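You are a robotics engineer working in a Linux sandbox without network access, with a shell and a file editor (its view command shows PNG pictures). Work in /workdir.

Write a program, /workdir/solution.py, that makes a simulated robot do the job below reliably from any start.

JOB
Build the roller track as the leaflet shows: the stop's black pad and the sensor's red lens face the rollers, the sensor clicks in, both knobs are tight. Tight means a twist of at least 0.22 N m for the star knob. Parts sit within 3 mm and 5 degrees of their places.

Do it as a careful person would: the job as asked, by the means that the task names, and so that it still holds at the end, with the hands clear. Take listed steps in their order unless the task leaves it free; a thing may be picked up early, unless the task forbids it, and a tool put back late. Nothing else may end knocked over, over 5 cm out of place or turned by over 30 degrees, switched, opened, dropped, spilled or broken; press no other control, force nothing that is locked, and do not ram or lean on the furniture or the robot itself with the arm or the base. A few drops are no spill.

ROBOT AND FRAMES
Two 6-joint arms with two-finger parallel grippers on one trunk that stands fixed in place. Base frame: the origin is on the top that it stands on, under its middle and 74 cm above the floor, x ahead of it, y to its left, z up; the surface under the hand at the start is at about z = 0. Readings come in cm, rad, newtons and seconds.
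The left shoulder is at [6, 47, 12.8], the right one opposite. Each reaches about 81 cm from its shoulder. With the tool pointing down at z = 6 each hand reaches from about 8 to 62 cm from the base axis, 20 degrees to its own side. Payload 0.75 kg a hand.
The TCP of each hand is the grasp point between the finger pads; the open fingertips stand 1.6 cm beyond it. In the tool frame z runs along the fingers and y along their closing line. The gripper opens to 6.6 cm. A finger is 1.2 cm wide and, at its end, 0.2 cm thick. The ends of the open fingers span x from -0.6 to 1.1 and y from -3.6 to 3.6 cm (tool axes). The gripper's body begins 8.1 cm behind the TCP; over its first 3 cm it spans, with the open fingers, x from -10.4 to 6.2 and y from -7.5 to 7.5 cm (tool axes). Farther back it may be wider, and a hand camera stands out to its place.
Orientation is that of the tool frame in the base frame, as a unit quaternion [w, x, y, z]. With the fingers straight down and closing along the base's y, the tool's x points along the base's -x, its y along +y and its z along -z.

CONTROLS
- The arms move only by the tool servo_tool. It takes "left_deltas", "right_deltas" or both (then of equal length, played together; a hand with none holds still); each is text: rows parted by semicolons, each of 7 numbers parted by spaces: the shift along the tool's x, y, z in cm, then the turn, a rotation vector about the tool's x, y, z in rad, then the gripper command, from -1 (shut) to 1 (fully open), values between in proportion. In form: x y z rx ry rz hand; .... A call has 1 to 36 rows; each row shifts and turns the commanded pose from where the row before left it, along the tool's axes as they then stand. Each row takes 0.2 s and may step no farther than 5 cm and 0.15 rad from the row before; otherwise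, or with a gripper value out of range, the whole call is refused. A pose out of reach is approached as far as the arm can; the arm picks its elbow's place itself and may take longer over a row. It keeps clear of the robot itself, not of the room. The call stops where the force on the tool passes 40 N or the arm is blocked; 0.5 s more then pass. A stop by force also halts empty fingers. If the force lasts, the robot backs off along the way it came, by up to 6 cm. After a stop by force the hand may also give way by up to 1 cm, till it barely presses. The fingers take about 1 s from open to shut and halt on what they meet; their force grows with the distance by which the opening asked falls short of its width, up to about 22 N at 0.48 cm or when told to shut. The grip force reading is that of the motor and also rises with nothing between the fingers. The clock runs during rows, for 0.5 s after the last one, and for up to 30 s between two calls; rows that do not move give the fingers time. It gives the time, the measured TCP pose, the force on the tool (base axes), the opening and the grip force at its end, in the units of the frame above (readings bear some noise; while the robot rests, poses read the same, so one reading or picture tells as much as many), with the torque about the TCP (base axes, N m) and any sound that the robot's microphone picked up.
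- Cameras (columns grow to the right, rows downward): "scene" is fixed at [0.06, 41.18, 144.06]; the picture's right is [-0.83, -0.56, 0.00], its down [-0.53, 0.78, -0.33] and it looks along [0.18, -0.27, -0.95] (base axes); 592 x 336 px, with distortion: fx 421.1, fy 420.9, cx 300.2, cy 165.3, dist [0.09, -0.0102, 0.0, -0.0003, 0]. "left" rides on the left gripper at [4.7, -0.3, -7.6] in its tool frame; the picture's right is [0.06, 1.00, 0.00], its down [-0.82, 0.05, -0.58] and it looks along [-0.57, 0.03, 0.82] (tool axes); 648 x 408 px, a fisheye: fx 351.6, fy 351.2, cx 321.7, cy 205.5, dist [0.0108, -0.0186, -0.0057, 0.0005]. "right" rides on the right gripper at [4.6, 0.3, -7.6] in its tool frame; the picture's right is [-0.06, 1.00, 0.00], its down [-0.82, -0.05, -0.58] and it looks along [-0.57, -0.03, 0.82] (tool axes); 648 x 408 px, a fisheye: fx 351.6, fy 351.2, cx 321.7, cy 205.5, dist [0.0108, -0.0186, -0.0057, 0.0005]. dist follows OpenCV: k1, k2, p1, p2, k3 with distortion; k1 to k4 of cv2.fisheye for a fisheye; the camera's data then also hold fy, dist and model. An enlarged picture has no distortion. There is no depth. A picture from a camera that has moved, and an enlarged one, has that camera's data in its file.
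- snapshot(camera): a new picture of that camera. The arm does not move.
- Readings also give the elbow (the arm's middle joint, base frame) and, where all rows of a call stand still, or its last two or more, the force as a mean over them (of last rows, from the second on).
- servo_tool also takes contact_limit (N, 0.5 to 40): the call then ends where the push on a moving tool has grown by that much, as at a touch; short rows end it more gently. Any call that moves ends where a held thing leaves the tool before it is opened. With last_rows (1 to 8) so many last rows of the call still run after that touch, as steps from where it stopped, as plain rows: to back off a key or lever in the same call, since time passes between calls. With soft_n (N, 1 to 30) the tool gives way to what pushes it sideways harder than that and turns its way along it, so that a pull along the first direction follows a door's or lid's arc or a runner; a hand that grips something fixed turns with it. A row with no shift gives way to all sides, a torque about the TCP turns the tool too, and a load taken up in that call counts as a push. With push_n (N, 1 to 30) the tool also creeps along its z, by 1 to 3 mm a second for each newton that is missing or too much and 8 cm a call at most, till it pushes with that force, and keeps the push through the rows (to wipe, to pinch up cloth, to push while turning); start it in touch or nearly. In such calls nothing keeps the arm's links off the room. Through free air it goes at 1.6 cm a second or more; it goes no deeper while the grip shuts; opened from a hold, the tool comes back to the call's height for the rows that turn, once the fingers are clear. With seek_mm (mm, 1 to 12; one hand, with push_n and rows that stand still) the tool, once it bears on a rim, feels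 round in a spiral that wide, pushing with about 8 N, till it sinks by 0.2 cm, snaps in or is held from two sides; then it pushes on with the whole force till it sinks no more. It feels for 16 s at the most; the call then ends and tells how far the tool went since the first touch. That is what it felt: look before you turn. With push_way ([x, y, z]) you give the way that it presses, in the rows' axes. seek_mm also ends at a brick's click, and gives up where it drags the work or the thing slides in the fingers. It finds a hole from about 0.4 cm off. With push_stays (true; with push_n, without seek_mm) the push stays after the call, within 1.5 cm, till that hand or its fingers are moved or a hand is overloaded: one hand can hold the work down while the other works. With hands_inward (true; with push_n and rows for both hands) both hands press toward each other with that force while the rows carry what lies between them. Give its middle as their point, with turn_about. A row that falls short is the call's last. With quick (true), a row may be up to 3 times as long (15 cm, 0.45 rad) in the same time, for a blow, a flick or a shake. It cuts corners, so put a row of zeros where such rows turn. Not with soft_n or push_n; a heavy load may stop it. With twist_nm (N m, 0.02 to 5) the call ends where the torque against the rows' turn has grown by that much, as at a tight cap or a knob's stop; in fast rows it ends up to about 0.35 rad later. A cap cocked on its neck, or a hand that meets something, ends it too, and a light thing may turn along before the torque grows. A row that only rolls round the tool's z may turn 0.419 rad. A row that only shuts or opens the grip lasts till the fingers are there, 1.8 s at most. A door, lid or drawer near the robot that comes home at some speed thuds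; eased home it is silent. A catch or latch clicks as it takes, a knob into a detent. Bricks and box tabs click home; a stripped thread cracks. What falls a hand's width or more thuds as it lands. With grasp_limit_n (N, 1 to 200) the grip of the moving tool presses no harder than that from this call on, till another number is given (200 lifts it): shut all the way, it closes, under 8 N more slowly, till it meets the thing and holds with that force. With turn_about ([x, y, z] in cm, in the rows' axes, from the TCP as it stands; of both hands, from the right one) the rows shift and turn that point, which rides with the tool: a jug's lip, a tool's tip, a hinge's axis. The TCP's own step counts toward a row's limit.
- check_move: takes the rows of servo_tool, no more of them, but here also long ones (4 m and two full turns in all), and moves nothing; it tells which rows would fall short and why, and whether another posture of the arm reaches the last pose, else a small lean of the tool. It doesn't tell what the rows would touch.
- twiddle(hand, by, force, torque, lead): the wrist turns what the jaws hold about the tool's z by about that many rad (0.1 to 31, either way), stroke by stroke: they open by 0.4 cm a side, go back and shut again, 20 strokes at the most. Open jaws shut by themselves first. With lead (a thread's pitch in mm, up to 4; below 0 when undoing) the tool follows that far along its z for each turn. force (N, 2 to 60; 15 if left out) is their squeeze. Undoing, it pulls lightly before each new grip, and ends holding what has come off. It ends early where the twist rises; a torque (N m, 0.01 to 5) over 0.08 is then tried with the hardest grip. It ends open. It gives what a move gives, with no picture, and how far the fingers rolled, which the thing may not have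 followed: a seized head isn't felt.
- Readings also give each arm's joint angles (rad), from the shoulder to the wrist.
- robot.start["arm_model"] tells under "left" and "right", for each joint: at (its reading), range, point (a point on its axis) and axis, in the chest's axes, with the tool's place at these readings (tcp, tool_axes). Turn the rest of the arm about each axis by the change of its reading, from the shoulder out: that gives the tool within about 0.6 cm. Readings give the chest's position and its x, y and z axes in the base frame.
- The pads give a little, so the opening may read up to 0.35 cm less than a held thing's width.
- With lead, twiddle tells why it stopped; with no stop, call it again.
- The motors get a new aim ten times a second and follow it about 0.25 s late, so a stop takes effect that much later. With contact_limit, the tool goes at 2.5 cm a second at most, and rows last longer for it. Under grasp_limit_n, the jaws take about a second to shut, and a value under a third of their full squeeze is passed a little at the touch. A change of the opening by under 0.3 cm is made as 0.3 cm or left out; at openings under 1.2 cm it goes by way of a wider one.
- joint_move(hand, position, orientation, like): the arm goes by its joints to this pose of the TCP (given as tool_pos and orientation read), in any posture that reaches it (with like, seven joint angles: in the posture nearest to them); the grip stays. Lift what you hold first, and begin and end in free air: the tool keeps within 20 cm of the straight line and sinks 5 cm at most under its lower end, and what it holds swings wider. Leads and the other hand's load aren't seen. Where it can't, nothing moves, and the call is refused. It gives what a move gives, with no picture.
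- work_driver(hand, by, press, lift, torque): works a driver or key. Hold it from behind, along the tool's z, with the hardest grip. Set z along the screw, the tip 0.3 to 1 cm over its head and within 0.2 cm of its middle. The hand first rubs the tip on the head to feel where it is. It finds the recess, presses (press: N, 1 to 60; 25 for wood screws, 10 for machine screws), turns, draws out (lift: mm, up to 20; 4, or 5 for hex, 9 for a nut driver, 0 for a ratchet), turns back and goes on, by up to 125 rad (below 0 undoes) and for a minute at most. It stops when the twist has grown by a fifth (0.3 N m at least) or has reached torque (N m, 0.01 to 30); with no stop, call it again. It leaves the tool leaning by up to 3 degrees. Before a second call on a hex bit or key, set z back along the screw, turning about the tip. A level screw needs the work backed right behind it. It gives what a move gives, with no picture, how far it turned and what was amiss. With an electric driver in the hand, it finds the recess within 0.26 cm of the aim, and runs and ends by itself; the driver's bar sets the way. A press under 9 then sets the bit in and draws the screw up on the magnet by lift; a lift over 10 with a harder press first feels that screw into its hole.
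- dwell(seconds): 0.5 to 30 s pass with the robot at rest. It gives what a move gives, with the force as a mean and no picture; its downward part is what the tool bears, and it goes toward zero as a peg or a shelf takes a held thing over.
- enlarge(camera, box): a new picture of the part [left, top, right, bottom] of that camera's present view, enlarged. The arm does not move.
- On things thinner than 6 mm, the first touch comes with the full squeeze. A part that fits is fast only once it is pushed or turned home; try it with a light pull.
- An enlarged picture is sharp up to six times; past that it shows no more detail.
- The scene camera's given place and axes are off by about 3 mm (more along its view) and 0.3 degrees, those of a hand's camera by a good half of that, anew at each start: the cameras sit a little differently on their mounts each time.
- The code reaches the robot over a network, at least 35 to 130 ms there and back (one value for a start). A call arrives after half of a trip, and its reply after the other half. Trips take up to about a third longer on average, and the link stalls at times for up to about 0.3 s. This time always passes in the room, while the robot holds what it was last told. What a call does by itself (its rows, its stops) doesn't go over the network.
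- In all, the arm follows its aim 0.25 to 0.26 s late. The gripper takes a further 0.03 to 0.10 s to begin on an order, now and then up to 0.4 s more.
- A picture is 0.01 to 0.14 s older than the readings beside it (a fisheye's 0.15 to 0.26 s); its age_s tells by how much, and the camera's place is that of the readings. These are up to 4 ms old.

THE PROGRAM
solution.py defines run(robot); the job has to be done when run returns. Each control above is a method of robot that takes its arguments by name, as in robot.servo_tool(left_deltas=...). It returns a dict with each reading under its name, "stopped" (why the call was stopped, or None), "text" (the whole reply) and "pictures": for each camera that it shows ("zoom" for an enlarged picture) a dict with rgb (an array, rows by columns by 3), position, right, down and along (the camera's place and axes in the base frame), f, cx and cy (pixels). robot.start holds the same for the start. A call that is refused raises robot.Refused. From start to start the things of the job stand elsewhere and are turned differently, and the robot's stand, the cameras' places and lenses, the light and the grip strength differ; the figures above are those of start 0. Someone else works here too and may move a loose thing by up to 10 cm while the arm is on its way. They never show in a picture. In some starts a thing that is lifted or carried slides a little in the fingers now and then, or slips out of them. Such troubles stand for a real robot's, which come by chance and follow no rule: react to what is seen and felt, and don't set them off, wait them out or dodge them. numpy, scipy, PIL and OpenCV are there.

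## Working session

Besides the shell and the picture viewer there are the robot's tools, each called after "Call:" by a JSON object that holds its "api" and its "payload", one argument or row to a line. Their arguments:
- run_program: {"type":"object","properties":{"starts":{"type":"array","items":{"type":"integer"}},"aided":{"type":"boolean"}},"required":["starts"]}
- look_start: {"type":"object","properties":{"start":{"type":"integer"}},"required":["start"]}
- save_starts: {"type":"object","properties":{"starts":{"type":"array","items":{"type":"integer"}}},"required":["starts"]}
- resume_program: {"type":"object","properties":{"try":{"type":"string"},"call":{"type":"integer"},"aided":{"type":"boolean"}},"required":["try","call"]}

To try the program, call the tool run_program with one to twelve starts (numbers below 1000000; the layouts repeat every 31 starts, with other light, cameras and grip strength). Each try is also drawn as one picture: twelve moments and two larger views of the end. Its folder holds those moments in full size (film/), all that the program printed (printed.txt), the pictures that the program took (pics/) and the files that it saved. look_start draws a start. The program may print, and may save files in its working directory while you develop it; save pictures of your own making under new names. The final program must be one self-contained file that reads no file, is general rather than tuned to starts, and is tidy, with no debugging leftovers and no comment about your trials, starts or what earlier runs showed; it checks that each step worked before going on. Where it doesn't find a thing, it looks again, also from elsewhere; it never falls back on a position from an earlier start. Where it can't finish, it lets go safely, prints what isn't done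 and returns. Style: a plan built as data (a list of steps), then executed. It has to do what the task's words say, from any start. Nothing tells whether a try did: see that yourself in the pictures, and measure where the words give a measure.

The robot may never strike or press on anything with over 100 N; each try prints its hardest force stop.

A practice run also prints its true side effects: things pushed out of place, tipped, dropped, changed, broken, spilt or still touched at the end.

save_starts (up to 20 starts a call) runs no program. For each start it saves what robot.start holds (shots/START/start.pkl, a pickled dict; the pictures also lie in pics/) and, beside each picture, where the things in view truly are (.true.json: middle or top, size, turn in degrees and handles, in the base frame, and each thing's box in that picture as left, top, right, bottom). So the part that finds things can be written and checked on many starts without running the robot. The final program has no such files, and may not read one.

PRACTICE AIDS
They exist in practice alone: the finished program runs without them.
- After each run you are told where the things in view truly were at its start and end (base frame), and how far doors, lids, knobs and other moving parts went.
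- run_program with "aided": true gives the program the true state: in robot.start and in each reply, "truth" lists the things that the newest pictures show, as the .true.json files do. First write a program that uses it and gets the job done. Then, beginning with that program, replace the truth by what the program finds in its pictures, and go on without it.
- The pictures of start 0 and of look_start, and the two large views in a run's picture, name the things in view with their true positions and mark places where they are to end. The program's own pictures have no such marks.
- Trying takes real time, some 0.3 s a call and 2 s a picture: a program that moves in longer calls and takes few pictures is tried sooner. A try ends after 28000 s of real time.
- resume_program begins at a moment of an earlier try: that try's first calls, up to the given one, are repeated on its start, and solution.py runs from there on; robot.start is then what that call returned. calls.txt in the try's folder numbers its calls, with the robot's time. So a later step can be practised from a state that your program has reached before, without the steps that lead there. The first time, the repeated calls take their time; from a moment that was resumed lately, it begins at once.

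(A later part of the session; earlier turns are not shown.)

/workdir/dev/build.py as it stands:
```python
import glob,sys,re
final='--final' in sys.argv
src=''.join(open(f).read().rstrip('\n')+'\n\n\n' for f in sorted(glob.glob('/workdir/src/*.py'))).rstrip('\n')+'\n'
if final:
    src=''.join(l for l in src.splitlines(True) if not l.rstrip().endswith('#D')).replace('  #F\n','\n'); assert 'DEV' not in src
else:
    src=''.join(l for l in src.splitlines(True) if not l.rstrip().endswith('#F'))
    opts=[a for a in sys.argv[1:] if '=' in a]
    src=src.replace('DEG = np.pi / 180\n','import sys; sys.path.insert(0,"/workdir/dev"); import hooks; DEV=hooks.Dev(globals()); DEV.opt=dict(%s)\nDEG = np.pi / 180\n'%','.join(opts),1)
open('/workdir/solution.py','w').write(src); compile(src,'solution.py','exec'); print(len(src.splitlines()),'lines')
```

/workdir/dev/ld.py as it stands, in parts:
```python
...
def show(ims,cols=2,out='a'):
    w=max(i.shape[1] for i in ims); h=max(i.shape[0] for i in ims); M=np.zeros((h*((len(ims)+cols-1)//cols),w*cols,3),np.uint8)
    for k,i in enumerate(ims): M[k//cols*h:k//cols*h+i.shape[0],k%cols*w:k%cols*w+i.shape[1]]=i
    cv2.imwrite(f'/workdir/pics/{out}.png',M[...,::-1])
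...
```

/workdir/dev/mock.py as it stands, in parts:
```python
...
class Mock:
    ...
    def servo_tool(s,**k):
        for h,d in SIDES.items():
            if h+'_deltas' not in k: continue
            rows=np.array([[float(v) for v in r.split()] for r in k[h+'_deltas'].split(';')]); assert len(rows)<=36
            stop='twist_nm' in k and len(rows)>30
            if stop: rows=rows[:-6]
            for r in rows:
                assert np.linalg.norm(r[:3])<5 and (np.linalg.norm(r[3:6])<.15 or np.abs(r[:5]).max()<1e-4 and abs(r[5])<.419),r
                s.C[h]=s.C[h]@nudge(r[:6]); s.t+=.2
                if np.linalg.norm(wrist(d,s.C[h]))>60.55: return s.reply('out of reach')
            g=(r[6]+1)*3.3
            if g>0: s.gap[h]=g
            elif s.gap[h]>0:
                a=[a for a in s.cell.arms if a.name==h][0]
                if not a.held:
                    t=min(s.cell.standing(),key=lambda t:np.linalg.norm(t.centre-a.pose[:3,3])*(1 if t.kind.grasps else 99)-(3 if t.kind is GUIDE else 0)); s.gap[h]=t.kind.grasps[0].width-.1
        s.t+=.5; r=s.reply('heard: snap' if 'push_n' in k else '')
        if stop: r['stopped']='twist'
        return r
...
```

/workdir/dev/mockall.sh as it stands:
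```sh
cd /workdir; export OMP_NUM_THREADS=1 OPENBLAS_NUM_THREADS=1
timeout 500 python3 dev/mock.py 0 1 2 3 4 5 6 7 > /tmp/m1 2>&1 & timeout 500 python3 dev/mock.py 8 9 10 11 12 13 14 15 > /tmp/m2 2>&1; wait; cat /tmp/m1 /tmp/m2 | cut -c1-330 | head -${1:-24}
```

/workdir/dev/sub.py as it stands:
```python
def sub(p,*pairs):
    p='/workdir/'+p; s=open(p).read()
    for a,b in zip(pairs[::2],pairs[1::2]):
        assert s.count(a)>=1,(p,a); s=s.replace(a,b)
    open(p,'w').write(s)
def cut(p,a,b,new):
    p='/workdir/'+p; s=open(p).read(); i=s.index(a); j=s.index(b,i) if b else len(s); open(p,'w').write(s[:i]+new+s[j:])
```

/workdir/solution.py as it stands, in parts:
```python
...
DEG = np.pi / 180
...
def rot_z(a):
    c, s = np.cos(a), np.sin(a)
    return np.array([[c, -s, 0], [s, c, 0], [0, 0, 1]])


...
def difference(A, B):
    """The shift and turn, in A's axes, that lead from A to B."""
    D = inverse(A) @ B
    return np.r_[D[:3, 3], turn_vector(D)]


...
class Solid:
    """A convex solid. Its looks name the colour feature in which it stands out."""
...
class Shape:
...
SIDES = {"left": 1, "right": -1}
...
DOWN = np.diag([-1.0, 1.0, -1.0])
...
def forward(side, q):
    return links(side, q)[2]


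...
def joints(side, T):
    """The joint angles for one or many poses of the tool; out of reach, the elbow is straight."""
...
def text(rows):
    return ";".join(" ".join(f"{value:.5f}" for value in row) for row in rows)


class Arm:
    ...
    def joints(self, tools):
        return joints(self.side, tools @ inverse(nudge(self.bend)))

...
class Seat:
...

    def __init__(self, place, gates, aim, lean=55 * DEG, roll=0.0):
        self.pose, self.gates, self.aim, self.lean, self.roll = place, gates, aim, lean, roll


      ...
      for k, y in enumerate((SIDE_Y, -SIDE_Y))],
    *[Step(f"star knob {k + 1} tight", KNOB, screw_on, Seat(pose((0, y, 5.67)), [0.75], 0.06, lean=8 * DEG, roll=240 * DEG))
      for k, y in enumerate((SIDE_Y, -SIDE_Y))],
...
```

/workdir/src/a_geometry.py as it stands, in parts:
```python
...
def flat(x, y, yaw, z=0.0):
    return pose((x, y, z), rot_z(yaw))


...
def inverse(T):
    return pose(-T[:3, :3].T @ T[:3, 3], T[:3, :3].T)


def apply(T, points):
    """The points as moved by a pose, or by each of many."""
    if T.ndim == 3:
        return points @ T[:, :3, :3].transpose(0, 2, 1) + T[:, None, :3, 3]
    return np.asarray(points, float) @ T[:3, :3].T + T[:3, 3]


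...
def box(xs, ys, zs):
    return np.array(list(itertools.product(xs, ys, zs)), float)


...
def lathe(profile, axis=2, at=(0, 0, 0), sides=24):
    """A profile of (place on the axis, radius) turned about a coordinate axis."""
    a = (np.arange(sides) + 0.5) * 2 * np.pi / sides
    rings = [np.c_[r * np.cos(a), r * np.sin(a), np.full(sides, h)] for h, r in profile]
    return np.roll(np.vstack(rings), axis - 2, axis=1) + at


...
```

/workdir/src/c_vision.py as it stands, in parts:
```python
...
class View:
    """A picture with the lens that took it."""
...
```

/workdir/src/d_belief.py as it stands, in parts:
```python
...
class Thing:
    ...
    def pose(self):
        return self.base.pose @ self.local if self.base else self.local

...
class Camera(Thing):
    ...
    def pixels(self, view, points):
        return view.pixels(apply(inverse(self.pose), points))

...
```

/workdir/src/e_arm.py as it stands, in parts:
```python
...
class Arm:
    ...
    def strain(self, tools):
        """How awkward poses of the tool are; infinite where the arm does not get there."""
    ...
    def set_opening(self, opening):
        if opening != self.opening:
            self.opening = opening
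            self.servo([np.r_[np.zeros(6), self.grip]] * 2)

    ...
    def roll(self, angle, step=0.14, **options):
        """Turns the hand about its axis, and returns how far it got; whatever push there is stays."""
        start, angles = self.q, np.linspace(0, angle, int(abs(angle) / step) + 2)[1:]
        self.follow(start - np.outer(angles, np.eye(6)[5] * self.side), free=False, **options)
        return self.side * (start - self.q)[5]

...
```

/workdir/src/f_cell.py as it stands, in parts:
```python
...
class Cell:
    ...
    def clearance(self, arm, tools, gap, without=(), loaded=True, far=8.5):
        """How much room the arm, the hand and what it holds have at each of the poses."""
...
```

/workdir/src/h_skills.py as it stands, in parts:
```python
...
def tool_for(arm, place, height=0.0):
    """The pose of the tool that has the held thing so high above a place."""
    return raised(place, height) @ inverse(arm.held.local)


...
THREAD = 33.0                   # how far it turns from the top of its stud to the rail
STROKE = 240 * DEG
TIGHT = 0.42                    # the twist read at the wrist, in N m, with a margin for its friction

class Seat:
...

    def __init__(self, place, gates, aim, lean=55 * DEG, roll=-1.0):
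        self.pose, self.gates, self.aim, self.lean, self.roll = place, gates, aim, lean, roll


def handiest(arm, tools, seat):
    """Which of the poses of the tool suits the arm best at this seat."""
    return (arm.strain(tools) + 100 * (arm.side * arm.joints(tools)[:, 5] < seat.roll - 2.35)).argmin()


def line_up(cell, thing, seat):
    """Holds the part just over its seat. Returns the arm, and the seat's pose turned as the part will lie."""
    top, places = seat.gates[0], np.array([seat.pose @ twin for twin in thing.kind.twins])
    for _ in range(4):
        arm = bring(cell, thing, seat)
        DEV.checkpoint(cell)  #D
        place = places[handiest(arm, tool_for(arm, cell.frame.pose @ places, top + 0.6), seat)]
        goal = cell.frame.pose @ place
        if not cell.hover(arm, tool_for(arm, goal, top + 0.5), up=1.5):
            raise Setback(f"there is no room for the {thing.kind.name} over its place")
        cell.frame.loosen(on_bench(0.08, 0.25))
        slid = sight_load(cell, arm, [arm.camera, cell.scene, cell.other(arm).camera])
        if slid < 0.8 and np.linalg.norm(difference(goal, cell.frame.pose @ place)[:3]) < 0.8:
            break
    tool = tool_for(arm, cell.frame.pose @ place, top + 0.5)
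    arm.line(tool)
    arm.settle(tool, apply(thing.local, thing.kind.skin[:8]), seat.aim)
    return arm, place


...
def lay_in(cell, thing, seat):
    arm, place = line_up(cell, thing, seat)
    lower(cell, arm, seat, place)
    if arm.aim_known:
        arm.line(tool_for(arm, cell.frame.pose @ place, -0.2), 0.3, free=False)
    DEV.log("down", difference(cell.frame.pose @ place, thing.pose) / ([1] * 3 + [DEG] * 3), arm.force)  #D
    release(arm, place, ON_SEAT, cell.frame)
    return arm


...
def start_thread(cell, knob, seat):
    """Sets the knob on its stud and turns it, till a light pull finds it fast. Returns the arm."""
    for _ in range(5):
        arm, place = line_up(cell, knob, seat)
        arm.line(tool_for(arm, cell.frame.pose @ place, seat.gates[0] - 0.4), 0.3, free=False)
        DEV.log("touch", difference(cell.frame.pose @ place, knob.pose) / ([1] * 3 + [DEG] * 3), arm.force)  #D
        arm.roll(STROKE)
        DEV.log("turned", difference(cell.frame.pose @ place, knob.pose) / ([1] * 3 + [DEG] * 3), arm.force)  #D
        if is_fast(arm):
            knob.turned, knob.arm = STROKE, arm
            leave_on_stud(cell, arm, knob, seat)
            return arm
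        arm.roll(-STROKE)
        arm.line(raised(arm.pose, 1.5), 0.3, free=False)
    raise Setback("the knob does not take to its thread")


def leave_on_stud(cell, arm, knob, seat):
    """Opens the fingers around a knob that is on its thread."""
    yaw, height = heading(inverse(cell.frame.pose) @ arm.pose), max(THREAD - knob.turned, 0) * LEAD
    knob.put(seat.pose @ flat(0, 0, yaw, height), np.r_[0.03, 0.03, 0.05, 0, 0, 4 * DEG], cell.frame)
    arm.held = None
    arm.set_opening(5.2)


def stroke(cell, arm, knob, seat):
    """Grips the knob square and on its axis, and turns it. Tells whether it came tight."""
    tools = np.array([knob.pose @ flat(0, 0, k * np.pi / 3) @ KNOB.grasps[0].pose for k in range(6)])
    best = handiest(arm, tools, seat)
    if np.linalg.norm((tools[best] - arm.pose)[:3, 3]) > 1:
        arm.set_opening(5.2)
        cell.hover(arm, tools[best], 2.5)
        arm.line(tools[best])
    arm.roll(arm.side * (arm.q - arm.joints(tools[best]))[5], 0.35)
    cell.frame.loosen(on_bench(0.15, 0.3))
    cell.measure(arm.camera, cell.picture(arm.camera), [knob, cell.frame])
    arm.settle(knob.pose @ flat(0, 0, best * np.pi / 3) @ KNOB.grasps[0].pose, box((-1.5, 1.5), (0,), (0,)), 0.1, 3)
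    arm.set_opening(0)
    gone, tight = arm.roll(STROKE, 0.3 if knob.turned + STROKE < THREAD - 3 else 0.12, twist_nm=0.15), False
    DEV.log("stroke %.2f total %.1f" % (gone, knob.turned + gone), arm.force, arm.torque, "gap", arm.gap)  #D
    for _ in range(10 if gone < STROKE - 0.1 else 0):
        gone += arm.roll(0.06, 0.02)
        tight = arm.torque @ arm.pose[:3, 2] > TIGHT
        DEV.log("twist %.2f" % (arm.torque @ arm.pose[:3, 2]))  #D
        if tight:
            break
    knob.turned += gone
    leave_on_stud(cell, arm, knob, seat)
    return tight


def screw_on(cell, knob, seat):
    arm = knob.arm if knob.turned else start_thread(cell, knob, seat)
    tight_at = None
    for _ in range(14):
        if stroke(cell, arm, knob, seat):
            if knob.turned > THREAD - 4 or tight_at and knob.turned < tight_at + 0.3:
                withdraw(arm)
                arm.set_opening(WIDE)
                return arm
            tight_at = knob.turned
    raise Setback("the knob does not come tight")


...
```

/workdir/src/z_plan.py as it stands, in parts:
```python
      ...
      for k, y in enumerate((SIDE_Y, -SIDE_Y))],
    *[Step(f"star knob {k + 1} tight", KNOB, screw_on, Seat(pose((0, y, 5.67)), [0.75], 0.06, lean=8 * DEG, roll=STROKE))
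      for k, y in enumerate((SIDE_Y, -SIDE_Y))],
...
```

View /workdir/shots/15/pics/000_scene.png

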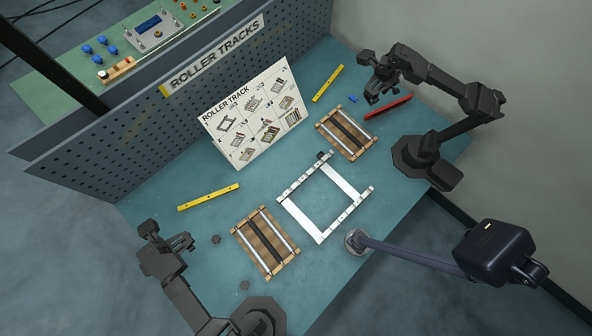

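```bash
cd /workdir && cat > /tmp/t.py <<'E'
exec(open('/workdir/dev/ld.py').read())
ims=[]
for st in (15,3):
    S=pickle.load(open(f'/workdir/shots/{st}/start.pkl','rb')); p=S['pictures']['scene']; v=View(p)
    C=pose(p['position'],np.array([p['right'],p['down'],p['along']]).T); print(S['chest position'] if 'chest position' in S else [k for k in S])
    im=cv2.resize(v.rgb,None,fx=4,fy=4,interpolation=cv2.INTER_CUBIC)
    for z,r,c in [(0,5,(255,0,0)),(2,4,(255,255,0))]+[(z,2,(0,255,0)) for z in (10,20,30,40,50)]:
        P=lathe([(z,r)],sides=40); px=v.pixels(apply(inverse(C),P))
        for q in px: cv2.circle(im,tuple(int(x) for x in (q+.5)*4),1,c,-1)
    o=(v.pixels(apply(inverse(C),np.array([[0,0,25.]])))[0]*4).astype(int); 
    ims.append(im[max(o[1]-250,0):o[1]+250,max(o[0]-350,0):o[0]+350])
show(ims)
E
python3 /tmp/t.py
```

```text
[-0.0, -0.01, 12.8]
[-0.0, -0.01, 12.8]
```

View /workdir/pics/a.png

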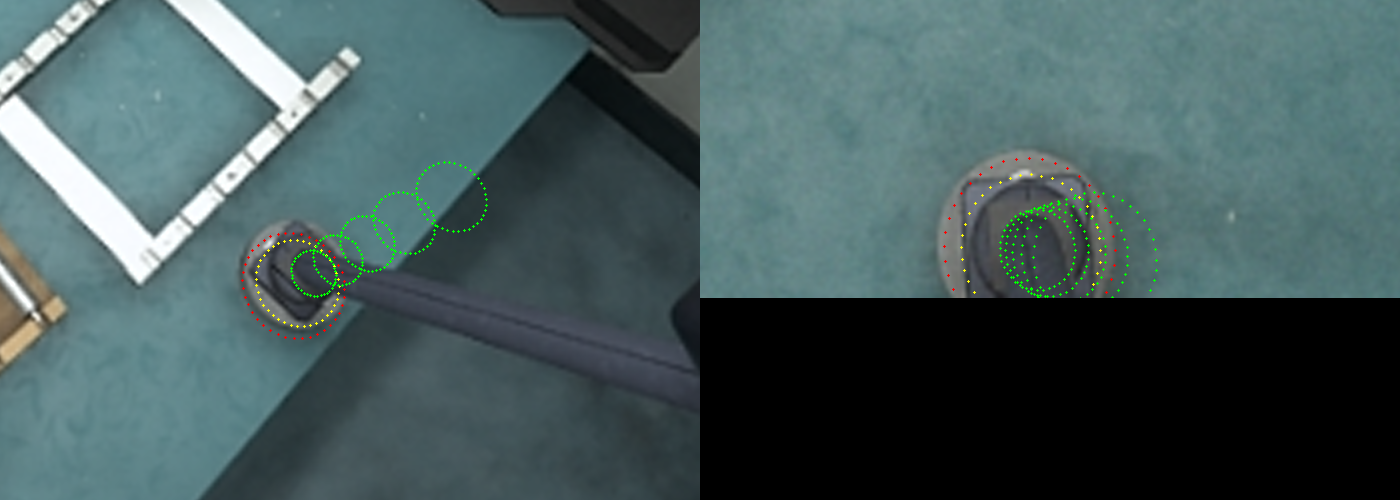

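```bash
cd /workdir && cat > /tmp/t.py <<'E'
exec(open('/workdir/dev/ld.py').read())
ims=[]
for st in range(16):
    S=pickle.load(open(f'/workdir/shots/{st}/start.pkl','rb')); p=S['pictures']['scene']; v=View(p)
    C=pose(p['position'],np.array([p['right'],p['down'],p['along']]).T)
    px=v.pixels(apply(inverse(C),np.array([[0,0,0.],[-10,0,30],[-20,0,60]]))); print(st,p['position'],px.round().tolist())
    if st in (0,1,2,4,5,15):
        im=v.rgb.copy()
        for z in range(0,70,5):
            q=v.pixels(apply(inverse(C),np.array([[-z*.33,0,z]])))[0]; cv2.circle(im,tuple(int(x) for x in q),1,(255,0,0),-1)
        ims.append(im)
show(ims)
E
python3 /tmp/t.py
```

```text
0 [  0.06  41.18 144.06] [[366.0, 208.0], [414.0, 202.0], [496.0, 194.0]]
1 [-18.18   4.61 148.84] [[305.0, 270.0], [313.0, 295.0], [327.0, 339.0]]
2 [-21.3  110.09 141.7 ] [[374.0, 190.0], [413.0, 146.0], [469.0, 85.0]]
3 [  0.94   4.7  112.34] [[320.0, 323.0], [333.0, 391.0], [366.0, 569.0]]
4 [-61.64 108.89 112.81] [[373.0, 224.0], [408.0, 169.0], [458.0, 91.0]]
5 [  0.69 -15.67 110.78] [[233.0, 319.0], [195.0, 384.0], [93.0, 561.0]]
6 [-50.28 121.12 119.44] [[384.0, 203.0], [421.0, 149.0], [474.0, 76.0]]
7 [  8.86 -32.6  116.41] [[183.0, 251.0], [109.0, 282.0], [-66.0, 354.0]]
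8 [ -6.55  -7.02 152.26] [[281.0, 260.0], [272.0, 293.0], [256.0, 353.0]]
9 [  7.62  24.8  111.73] [[382.0, 243.0], [446.0, 269.0], [603.0, 332.0]]
10 [-12.26  -4.35 150.61] [[292.0, 267.0], [285.0, 296.0], [272.0, 349.0]]
11 [-46.57  65.9  115.14] [[367.0, 246.0], [410.0, 202.0], [482.0, 130.0]]
12 [ 10.83  -6.84 114.41] [[275.0, 283.0], [264.0, 354.0], [238.0, 529.0]]
13 [ -1.26 -47.61 146.83] [[200.0, 225.0], [146.0, 226.0], [54.0, 229.0]]
14 [ -3.66   8.92 150.52] [[325.0, 264.0], [338.0, 300.0], [361.0, 364.0]]
15 [  7.55  24.31 117.89] [[357.0, 244.0], [403.0, 260.0], [508.0, 295.0]]
```

View /workdir/pics/a.png

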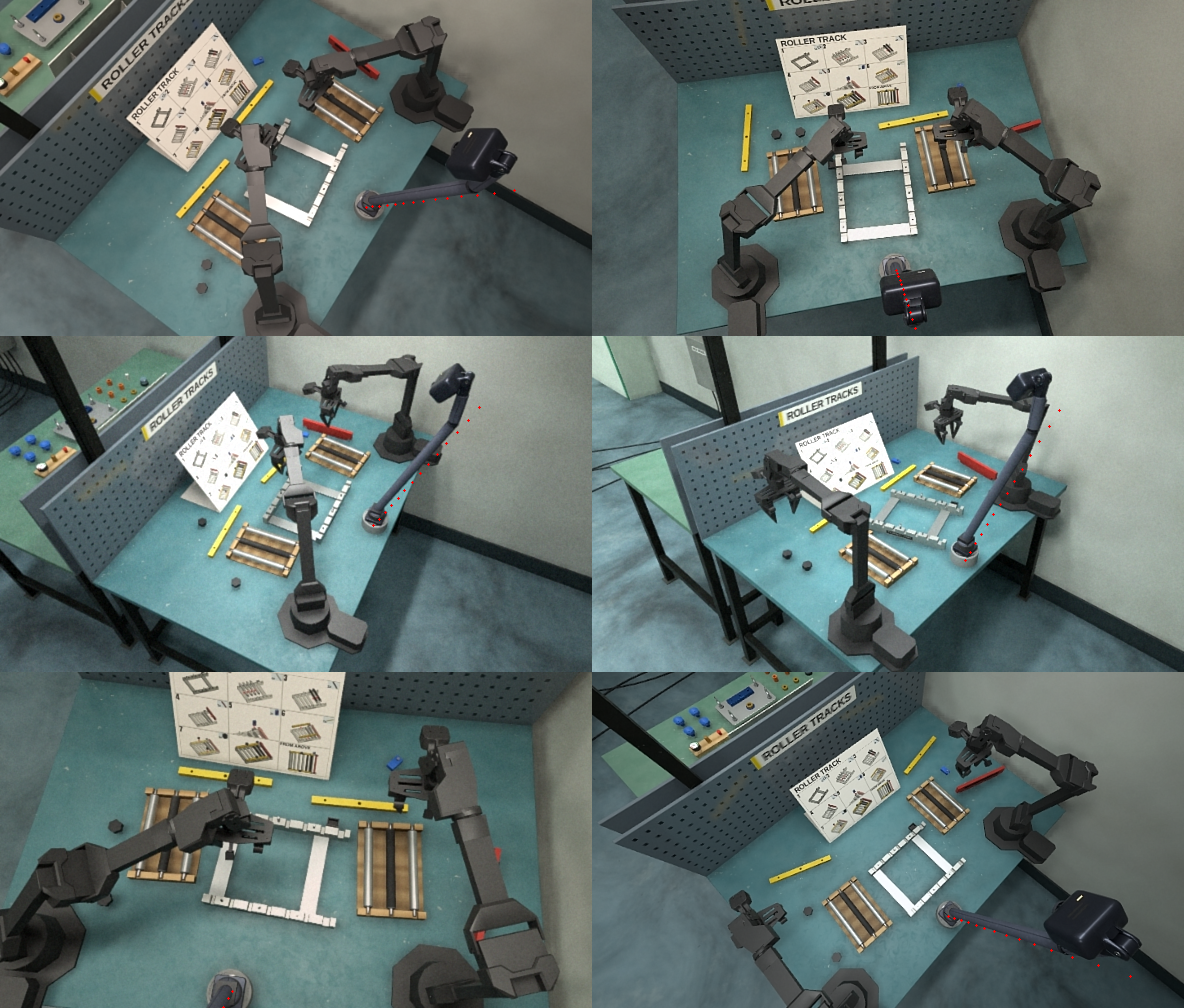

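```bash
cd /workdir && cat > /tmp/t.py <<'E'
exec(open('/workdir/dev/ld.py').read())
ims=[]
M=[lathe([(0,5.5),(4,5.5)],sides=16), box((-4,4),(-4,4),(4,7)), np.vstack([lathe([(7,3),(10,3)],sides=12)]), np.vstack([lathe([(9,2.2)],2,(0,0,0),12),lathe([(60,2.2)],2,(-15,0,0),12)]), box((-18,-3),(-6,6),(62,76))]
for st in (2,4,6,11,0,15):
    S=pickle.load(open(f'/workdir/shots/{st}/start.pkl','rb')); p=S['pictures']['scene']; v=View(p)
    C=pose(p['position'],np.array([p['right'],p['down'],p['along']]).T)
    im=cv2.resize(v.rgb,None,fx=3,fy=3,interpolation=cv2.INTER_CUBIC)
    for P in M:
        px=(v.pixels(apply(inverse(C),P))+.5)*3; h=cv2.convexHull(px.astype(np.int32)); cv2.polylines(im,[h],True,(255,0,0),1)
    o=(v.pixels(apply(inverse(C),np.array([[-8,0,40.]])))[0]*3).astype(int); 
    ims.append(im[max(o[1]-330,0):o[1]+270,max(o[0]-270,0):o[0]+270])
show(ims,3)
E
python3 /tmp/t.py
```

```text
(no output)
```

View /workdir/pics/a.png

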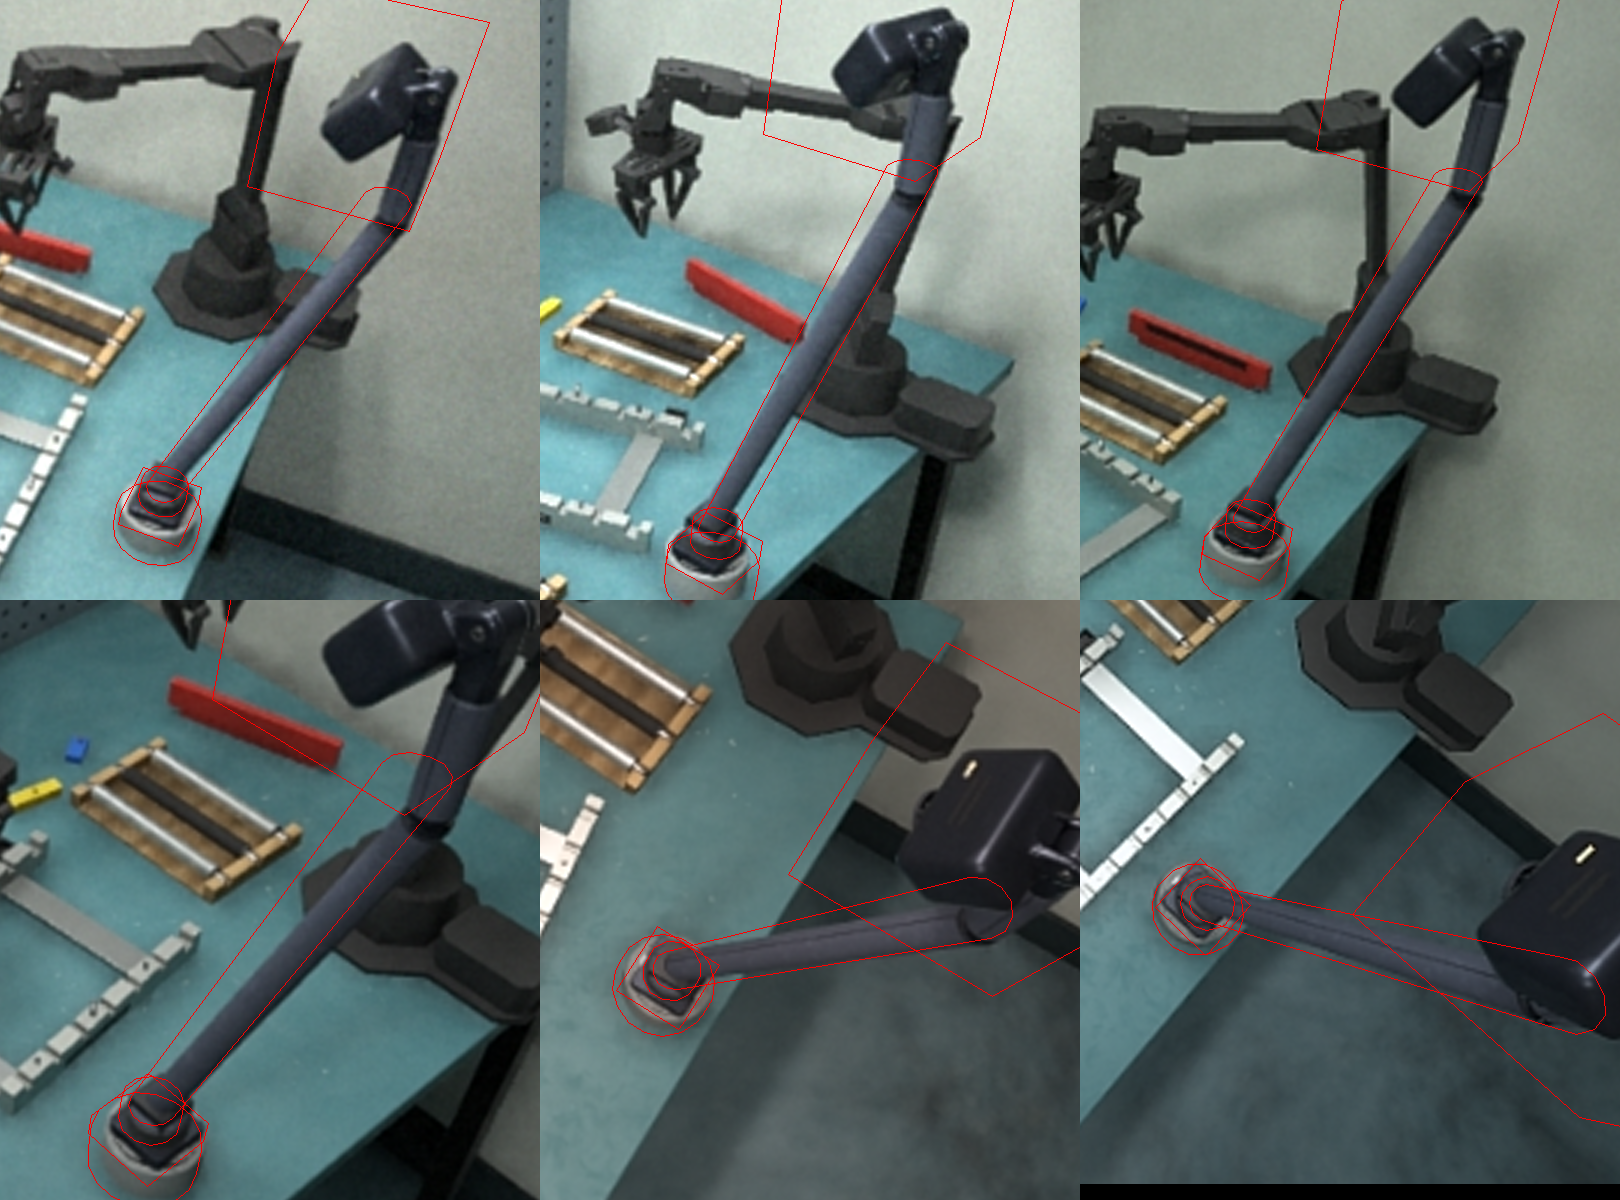

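```bash
cd /workdir && python3 - <<'E'
exec(open('dev/sub.py').read())
cut('src/b_parts.py','TRUNK = ','TOP = ','''TRUNK = Shape([Solid(lathe([(0, 5.5), (5, 5.5)], sides=12)), Solid(lathe([(0, 4.8), (8, 4.8), (13, 3)], sides=12)),
               Solid(np.vstack([lathe([(z, 2.3)], 2, (x, 0, 0), 12) for x, z in ((0, 11), (-17, 62))])),
               Solid(box((-19, -6), (-6, 6), (62, 77)))]
              + [Solid(lathe([(0, r), (h, r)], 2, (6, y, 0), 12)) for y in (47, -47) for r, h in ((11, 3), (7.5, 18))])
''')
E
python3 dev/build.py && cat >> solution.py <<'E'

def run(robot):
    S=robot.start
    for name,side in SIDES.items():
        T0=forward(side,np.delete(S[name+'_joint angles'],2))
        for x,y,z in ((13,-2.7,7.5),(10.65,-2.7,7.5),(9,-2.7,7.5),(7,-2.7,7.5),(7,-2.7,20),(3,-2.7,25)):
            out=[]
            for a in range(-180,180,30):
                T=pose((x,y,z),rot_z(a*DEG)@DOWN); M=pose((25,y,z+5),T[:3,:3])
                r=robot.check_move(**{name+'_deltas':text([np.r_[difference(T0,M),1],np.r_[difference(M,T),1]])})
                out.append((a,round(joints(side,T)[5],1),r['text'].replace('\n',' ')[:230]))
            print(name,x,y,z)
            for o in out: print('   ',*o)
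E
```

```text
1889 lines
```

Call:
{"api": "run_program", "payload": {
  "starts": [15]
}}

```text
start 15: the program ran to its end; ended at 22 s after 144 calls; force stops 0; side effects: none; picture: runs/020_start15/film.png
truly, at the start (base frame, cm): track frame middle [23.4, -5.2, 3.2], turned -91.0 degrees; steel roller middle [26.6, 30.7, 2.2], turned -95.0 degrees; steel roller middle [35.7, -27.8, 2.2], turned -93.0 degrees; steel roller middle [25.7, 19.5, 2.2], turned -95.0 degrees; steel roller middle [35.1, -39.0, 2.2], turned -93.0 degrees; brake roller middle [26.2, 25.1, 2.2], turned -95.0 degrees; brake roller middle [35.4, -33.4, 2.2], turned -93.0 degrees; end stop middle [29.7, -56.1, 2.5], turned -19.0 degrees; guide rail middle [56.0, 29.4, 0.8], turned -112.0 degrees; guide rail middle [59.7, -48.1, 0.8], turned -81.0 degrees; star knob middle [19.8, 41.0, 1.3], turned -73.0 degrees; star knob middle [40.3, 38.0, 1.3], turned -1.0 degrees; photo sensor middle [45.3, -50.1, 1.0], turned -90.0 degrees; roller cradle middle [26.2, 25.1, 1.3], turned -95.0 degrees; roller cradle middle [35.4, -33.5, 1.3], turned -93.0 degrees
truly, at the end (base frame, cm): track frame middle [23.4, -5.2, 3.2], turned -91.0 degrees; steel roller middle [26.6, 30.7, 2.2], turned -95.0 degrees; steel roller middle [35.7, -27.8, 2.2], turned -93.0 degrees; steel roller middle [25.7, 19.5, 2.2], turned -95.0 degrees; steel roller middle [35.1, -39.0, 2.2], turned -93.0 degrees; brake roller middle [26.2, 25.1, 2.2], turned -95.0 degrees; brake roller middle [35.4, -33.4, 2.2], turned -93.0 degrees; end stop middle [29.7, -56.1, 2.5], turned -19.0 degrees; guide rail middle [56.0, 29.4, 0.8], turned -112.0 degrees; guide rail middle [59.7, -48.1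, 0.8], turned -81.0 degrees; star knob middle [19.8, 41.0, 1.3], turned -73.0 degrees; star knob middle [40.3, 38.0, 1.3], turned -1.0 degrees; photo sensor middle [45.3, -50.1, 1.0], turned -90.0 degrees; roller cradle middle [26.2, 25.1, 1.3], turned -95.0 degrees; roller cradle middle [35.4, -33.5, 1.3], turned -93.0 degrees
 1.5 every row is in reach
    30 1.0 every row is in reach
    60 0.5 every row is in reach
    90 -0.0 every row is in reach
    120 -0.5 every row is in reach
    150 -1.1 every row is in reach
right 3 -2.7 25
    -180 -1.5 right hand would fall short: row 1, 2 (row 1: joint 6 at its end (1 is at the shoulder); short by 11.6 cm and 1.1 rad; no clear posture reaches the last pose from here; it does with the tool turned by [0.262, 0.0, 0.0] rad about t
    -150 -2.0 right hand would fall short: row 1, 2 (row 1: joint 6 at its end (1 is at the shoulder); short by 7.9 cm and 0.628 rad; another posture of the arm reaches the last pose)
    -120 -2.6 right hand would fall short: row 1, 2 (row 1: joint 6 at its end (1 is at the shoulder); short by 2.5 cm and 0.175 rad; another posture of the arm reaches the last pose)
    -90 -3.1 right hand would fall short: row 1, 2 (row 1: joint 5 at its end (1 is at the shoulder); short by 0.6 cm and 0.017 rad; another posture of the arm reaches the last pose)
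    -60 2.7 right hand would fall short: row 1 (row 1: joint 5 at its end (1 is at the shoulder); short by 0.7 cm and 0.017 rad; another posture of the arm reaches the last pose)
    -30 2.2 right hand would fall short: row 1 (row 1: joint 5 at its end (1 is at the shoulder); short by 0.7 cm and 0.017 rad; another posture of the arm reaches the last pose)
    0 1.6 right hand would fall short: row 1 (row 1: joint 5 at its end (1 is at the shoulder); short by 0.7 cm and 0.0 rad; another posture of the arm reaches the last pose)
    30 1.1 right hand would fall short: row 1 (row 1: joint 5 at its end (1 is at the shoulder); short by 0.7 cm and 0.017 rad; another posture of the arm reaches the last pose)
    60 0.6 right hand would fall short: row 1 (row 1: joint 5 at its end (1 is at the shoulder); short by 0.7 cm and 0.017 rad; another posture of the arm reaches the last pose)
    90 0.1 right hand would fall short: row 1 (row 1: joint 5 at its end (1 is at the shoulder); short by 0.6 cm and 0.017 rad; another posture of the arm reaches the last pose)
    120 -0.5 right hand would fall short: row 1 (row 1: joint 5 at its end (1 is at the shoulder); short by 0.6 cm and 0.035 rad; another posture of the arm reaches the last pose)
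    150 -1.0 right hand would fall short: row 1, 2 (row 1: joint 5 at its end (1 is at the shoulder); short by 0.7 cm and 0.052 rad; no clear posture reaches the last pose from here; it does with the tool turned by [-0.07, 0.244, 0.0] rad abou
```

```bash
cd /workdir && sed -E 's/hand would fall short//; s/\(1 is at the shoulder\)//; s/another posture of the arm reaches the last pose/AP/' runs/020_start15/printed.txt | cut -c1-150 | awk '/^left 13|^left 10|^left 9|^left 7 -2.7 7|^right 10/{p=1} /^left 7 -2.7 20|^right 9/{p=0} p'
```

```text
left 13 -2.7 7.5
    -180 -1.7 every row is in reach
    -150 -1.2 every row is in reach
    -120 -0.7 every row is in reach
    -90 -0.1 every row is in reach
    -60 0.4 every row is in reach
    -30 0.9 every row is in reach
    0 1.4 every row is in reach
    30 2.0 every row is in reach
    60 2.5 every row is in reach
    90 3.0 every row is in reach
    120 -2.8 left : row 1, 2 (row 1: joint 6 at its end ; short by 4.6 cm and 0.192 rad; AP)
    150 -2.2 left : row 1, 2 (row 1: joint 6 at its end ; short by 12.0 cm and 0.593 rad; AP)
left 10.65 -2.7 7.5
    -180 -1.7 every row is in reach
    -150 -1.1 every row is in reach
    -120 -0.6 every row is in reach
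    -90 -0.1 every row is in reach
    -60 0.4 every row is in reach
    -30 1.0 every row is in reach
    0 1.5 every row is in reach
    30 2.0 every row is in reach
    60 2.5 every row is in reach
    90 3.0 every row is in reach
    120 -2.7 left : row 1, 2 (row 1: joint 6 at its end ; short by 4.6 cm and 0.192 rad; AP)
    150 -2.2 left : row 1, 2 (row 1: joint 6 at its end ; short by 12.0 cm and 0.593 rad; AP)
left 9 -2.7 7.5
    -180 -1.6 left : row 2 (row 2: the arm would meet the robot's body; short by 0.7 cm and 0.0 rad; no clear posture reaches the last pose from here;
    -150 -1.1 every row is in reach
    -120 -0.6 every row is in reach
    -90 -0.1 every row is in reach
    -60 0.5 every row is in reach
    -30 1.0 every row is in reach
    0 1.5 every row is in reach
    30 2.0 every row is in reach
    60 2.6 every row is in reach
    90 3.1 left : row 2 (row 2: joint 6 at its end ; short by 0.8 cm and 0.017 rad; no clear posture reaches the last pose from here; it does with the
    120 -2.7 left : row 1, 2 (row 1: joint 6 at its end ; short by 4.6 cm and 0.192 rad; AP)
    150 -2.2 left : row 1, 2 (row 1: joint 6 at its end ; short by 12.0 cm and 0.593 rad; no clear posture reaches the last pose from here; it does wi
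left 7 -2.7 7.5
    -180 -1.6 left : row 2 (row 2: the arm would meet the robot's body; short by 2.7 cm and 0.0 rad; no clear posture reaches the last pose from here;
    -150 -1.1 every row is in reach
    -120 -0.5 every row is in reach
    -90 -0.0 left : row 2 (row 2: the arm would meet the robot's body; short by 0.6 cm and 0.0 rad; no clear posture reaches the last pose from here; 
    -60 0.5 every row is in reach
    -30 1.0 every row is in reach
    0 1.6 every row is in reach
    30 2.1 every row is in reach
    60 2.6 left : row 2 (row 2: the arm would meet the robot's body; short by 0.4 cm and 0.0 rad; no clear posture reaches the last pose from here; it
    90 3.1 left : row 2 (row 2: joint 6 at its end ; short by 2.5 cm and 0.017 rad; no clear posture reaches the last pose from here; it does with the
    120 -2.6 left : row 1, 2 (row 1: joint 6 at its end ; short by 4.6 cm and 0.192 rad; AP)
    150 -2.1 left : row 1, 2 (row 1: joint 6 at its end ; short by 12.0 cm and 0.593 rad; no clear posture reaches the last pose from here; it does wi
right 10.65 -2.7 7.5
    -180 -1.7 right : row 1, 2 (row 1: joint 6 at its end ; short by 13.6 cm and 1.082 rad; AP)
    -150 -2.2 right : row 1, 2 (row 1: joint 6 at its end ; short by 9.3 cm and 0.611 rad; AP)
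    -120 -2.7 right : row 1, 2 (row 1: joint 6 at its end ; short by 3.1 cm and 0.175 rad; AP)
    -90 3.0 every row is in reach
    -60 2.5 every row is in reach
    -30 2.0 every row is in reach
    0 1.5 every row is in reach
    30 0.9 every row is in reach
    60 0.4 every row is in reach
    90 -0.1 every row is in reach
    120 -0.6 every row is in reach
    150 -1.2 every row is in reach
```

```bash
cd /workdir && python3 - <<'E'
exec(open('dev/sub.py').read())
cut('src/h_skills.py','def handiest','def line_up','''def handiest(cell, arm, tools, seat):
    """Which of the poses of the tool suits the arm best at this seat, and how far the hand can turn on from it."""
    angles = np.linspace(0, seat.roll, 13 if seat.roll else 1)
    rolled = np.concatenate([tools @ flat(0, 0, angle) for angle in angles])
    free = cell.clearance(arm, rolled, AROUND_KNOB, cell.things, loaded=False).reshape(len(angles), -1) > 0.7
    free &= arm.side * (arm.joints(tools) - arm.offsets)[:, 5] - angles[:, None] > -2.6
    steps = np.cumprod(free, axis=0).sum(axis=0)
    best = (arm.strain(tools) - 3 * steps).argmin()
    return best, angles[max(steps[best] - 1, 0)]


''')
sub('src/h_skills.py','lean=55 * DEG, roll=-1.0','lean=55 * DEG, roll=0.0',
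'''    """Holds the part just over its seat. Returns the arm, and the seat's pose turned as the part will lie."""''',
'''    """Holds the part just over its seat.

    Returns the arm, the seat's pose turned as the part will lie, and how far the hand can turn there.
    """''',
'''        place = places[handiest(arm, tool_for(arm, cell.frame.pose @ places, top + 0.6), seat)]
        goal = cell.frame.pose @ place
''','''        best, roll = handiest(cell, arm, tool_for(arm, cell.frame.pose @ places, top + 0.6), seat)
        place, goal = places[best], cell.frame.pose @ places[best]
''',
'''seat.aim)
    return arm, place
''','''seat.aim)
    return arm, place, roll
''',
'''    arm, place = line_up(cell, thing, seat)''','''    arm, place, _ = line_up(cell, thing, seat)''',
'''        arm, place = line_up(cell, knob, seat)''','''        arm, place, roll = line_up(cell, knob, seat)''',
'''        arm.roll(STROKE)
''','''        arm.roll(roll)
''','knob.turned, knob.arm = STROKE, arm','knob.turned, knob.arm = roll, arm','arm.roll(-STROKE)','arm.roll(-roll)',
'best = handiest(arm, tools, seat)','best, roll = handiest(cell, arm, tools, seat)',
'arm.set_opening(5.2)','arm.set_opening(AROUND_KNOB)',
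'arm.roll(STROKE, 0.3 if knob.turned + STROKE < THREAD - 3','arm.roll(roll, 0.3 if knob.turned + roll < THREAD - 3',
'if gone < STROKE - 0.1','if gone < roll - 0.1',
'''STROKE = 240 * DEG
''','''AROUND_KNOB = 5.2               # the opening with which the fingers swing past it
''','for _ in range(14):','for _ in range(24):')
sub('src/z_plan.py','roll=STROKE','roll=240 * DEG')
E
bash dev/mockall.sh 60
```

```text
0 610s 295 calls cpu 6  L0+0 L0+0 R0+0 R0+0 R0+0 L0+0 R0+0 R6+6/R0+0 L0+0 R5+6 L0+0 L1+0  set()
1 716s 329 calls cpu 11  L0+0 R0+0 L0+0 R0+0 R0+0 L0+0 R1+1 R1+1/L6+8 R3+3/L2+1 L0+3 L0+0 L1+1/R0+0  set()
2 630s 305 calls cpu 10  L0+0 L0+0 R0+0 R0+0 R0+0 L0+0 R0+0 R0+0/R4+8/R0+0 R1+2 L0+0 L1+0 L0+0  set()
3 627s 307 calls cpu 15  L0+0 L0+0 R0+1 R0+0 R0+0 L0+1 R0+0 R2+0/R6+6/R0+0 R3+3 L0+0 L1+2 L0+0  set()
4 658s 313 calls cpu 7  L0+0 R0+0 L1+0 R0+0 L0+1 R0+0 R0+0 R1+1/R5+9 R0+0 L0+0 L0+0/R0+0 L0+0  set()
5 741s 345 calls cpu 54  L0+0 L0+0 R0+0 R0+0 R0+0 L0+0/R0+0 R0+0 R1+1/L6+8/R0+0 L1+4 R0+0 L0+0/R0+0 L4+0  set()
6 664s 310 calls cpu 8  R0+0 L0+0 R0+0 L0+0 R0+1 L0+0 R1+0/L2+0 R0+0/L5+8 L0+0 R4+3 L0+0 L0+0  set()
7 644s 322 calls cpu 36  L0+0 L0+0 R0+0 R0+0 R0+0 L0+0/R0+0 R0+0 R6+6/R0+0 R0+0 L2+0 L0+0/R0+0 L0+0  set()
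8 634s 309 calls cpu 12  L0+0 L0+0 R0+1 R1+1 R0+0 L0+1 R0+0 R3+0/R4+8/R0+1 R3+5 L0+0 L0+2 L6+0  set()
9 603s 291 calls cpu 5  L0+0 L0+0 R0+1 R0+0 R0+0 L0+0 R1+0 R5+6/R0+0 L3+3 L0+0 L0+0 L0+0  set()
10 627s 309 calls cpu 14  L0+0 L0+0 R0+1 R0+0 R0+0 L0+0 R0+0 R0+0/R4+8/R0+1 R3+3 L0+0 L0+2 L2+0  set()
11 647s 323 calls cpu 26  L0+0 L0+0 R0+0 R0+0 R0+0 L0+0/R0+0 R0+0 R7+4/R0+0 R0+0 L0+0 L1+1/R0+0 L1+0  set()
12 654s 309 calls cpu 7  R0+0 L0+0 R0+0 L0+1 R0+0 L1+2 R1+0 R7+6/L0+0 L0+0 R1+0 L0+0 L1+1/R0+0  set()
13 616s 295 calls cpu 6  L0+1 R0+0 L0+0 R1+0 R0+0 L0+0 R2+0 R8+11 R3+1 L0+0 L1+2/R0+0 L0+0  set()
14 685s 315 calls cpu 10  L0+0 R0+0 L1+0 R0+0 R0+0 L0+0 R2+0 R4+2/L6+8 L0+0 R1+1 L0+0 L2+1/R0+0  set()
15 1580s 1061 calls cpu 11  L0+0 L0+0 R0+0 R0+0 R0+0 L1+4 R1+0 R0+0/R7+5 L0+0 R0+0 L0+2 L3+1/L0+0! ! ! ! ! ! ! !  {'the knob does not come tight'}
```

```bash
cd /workdir && grep -m3 stroke /tmp/mock15.log; sed -i "s/stop='twist_nm' in k and len(rows)>30/stop='twist_nm' in k and len(rows)>20/" dev/mock.py; python3 dev/build.py
```

```text
210|423 stroke 4.19 total 8.4 [0 0 0] [ 0  0 -1] gap 1.9
214|431 stroke 4.19 total 12.6 [0 0 0] [ 0  0 -1] gap 1.9
218|439 stroke 4.19 total 16.8 [0 0 0] [ 0  0 -1] gap 1.9
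1898 lines
```

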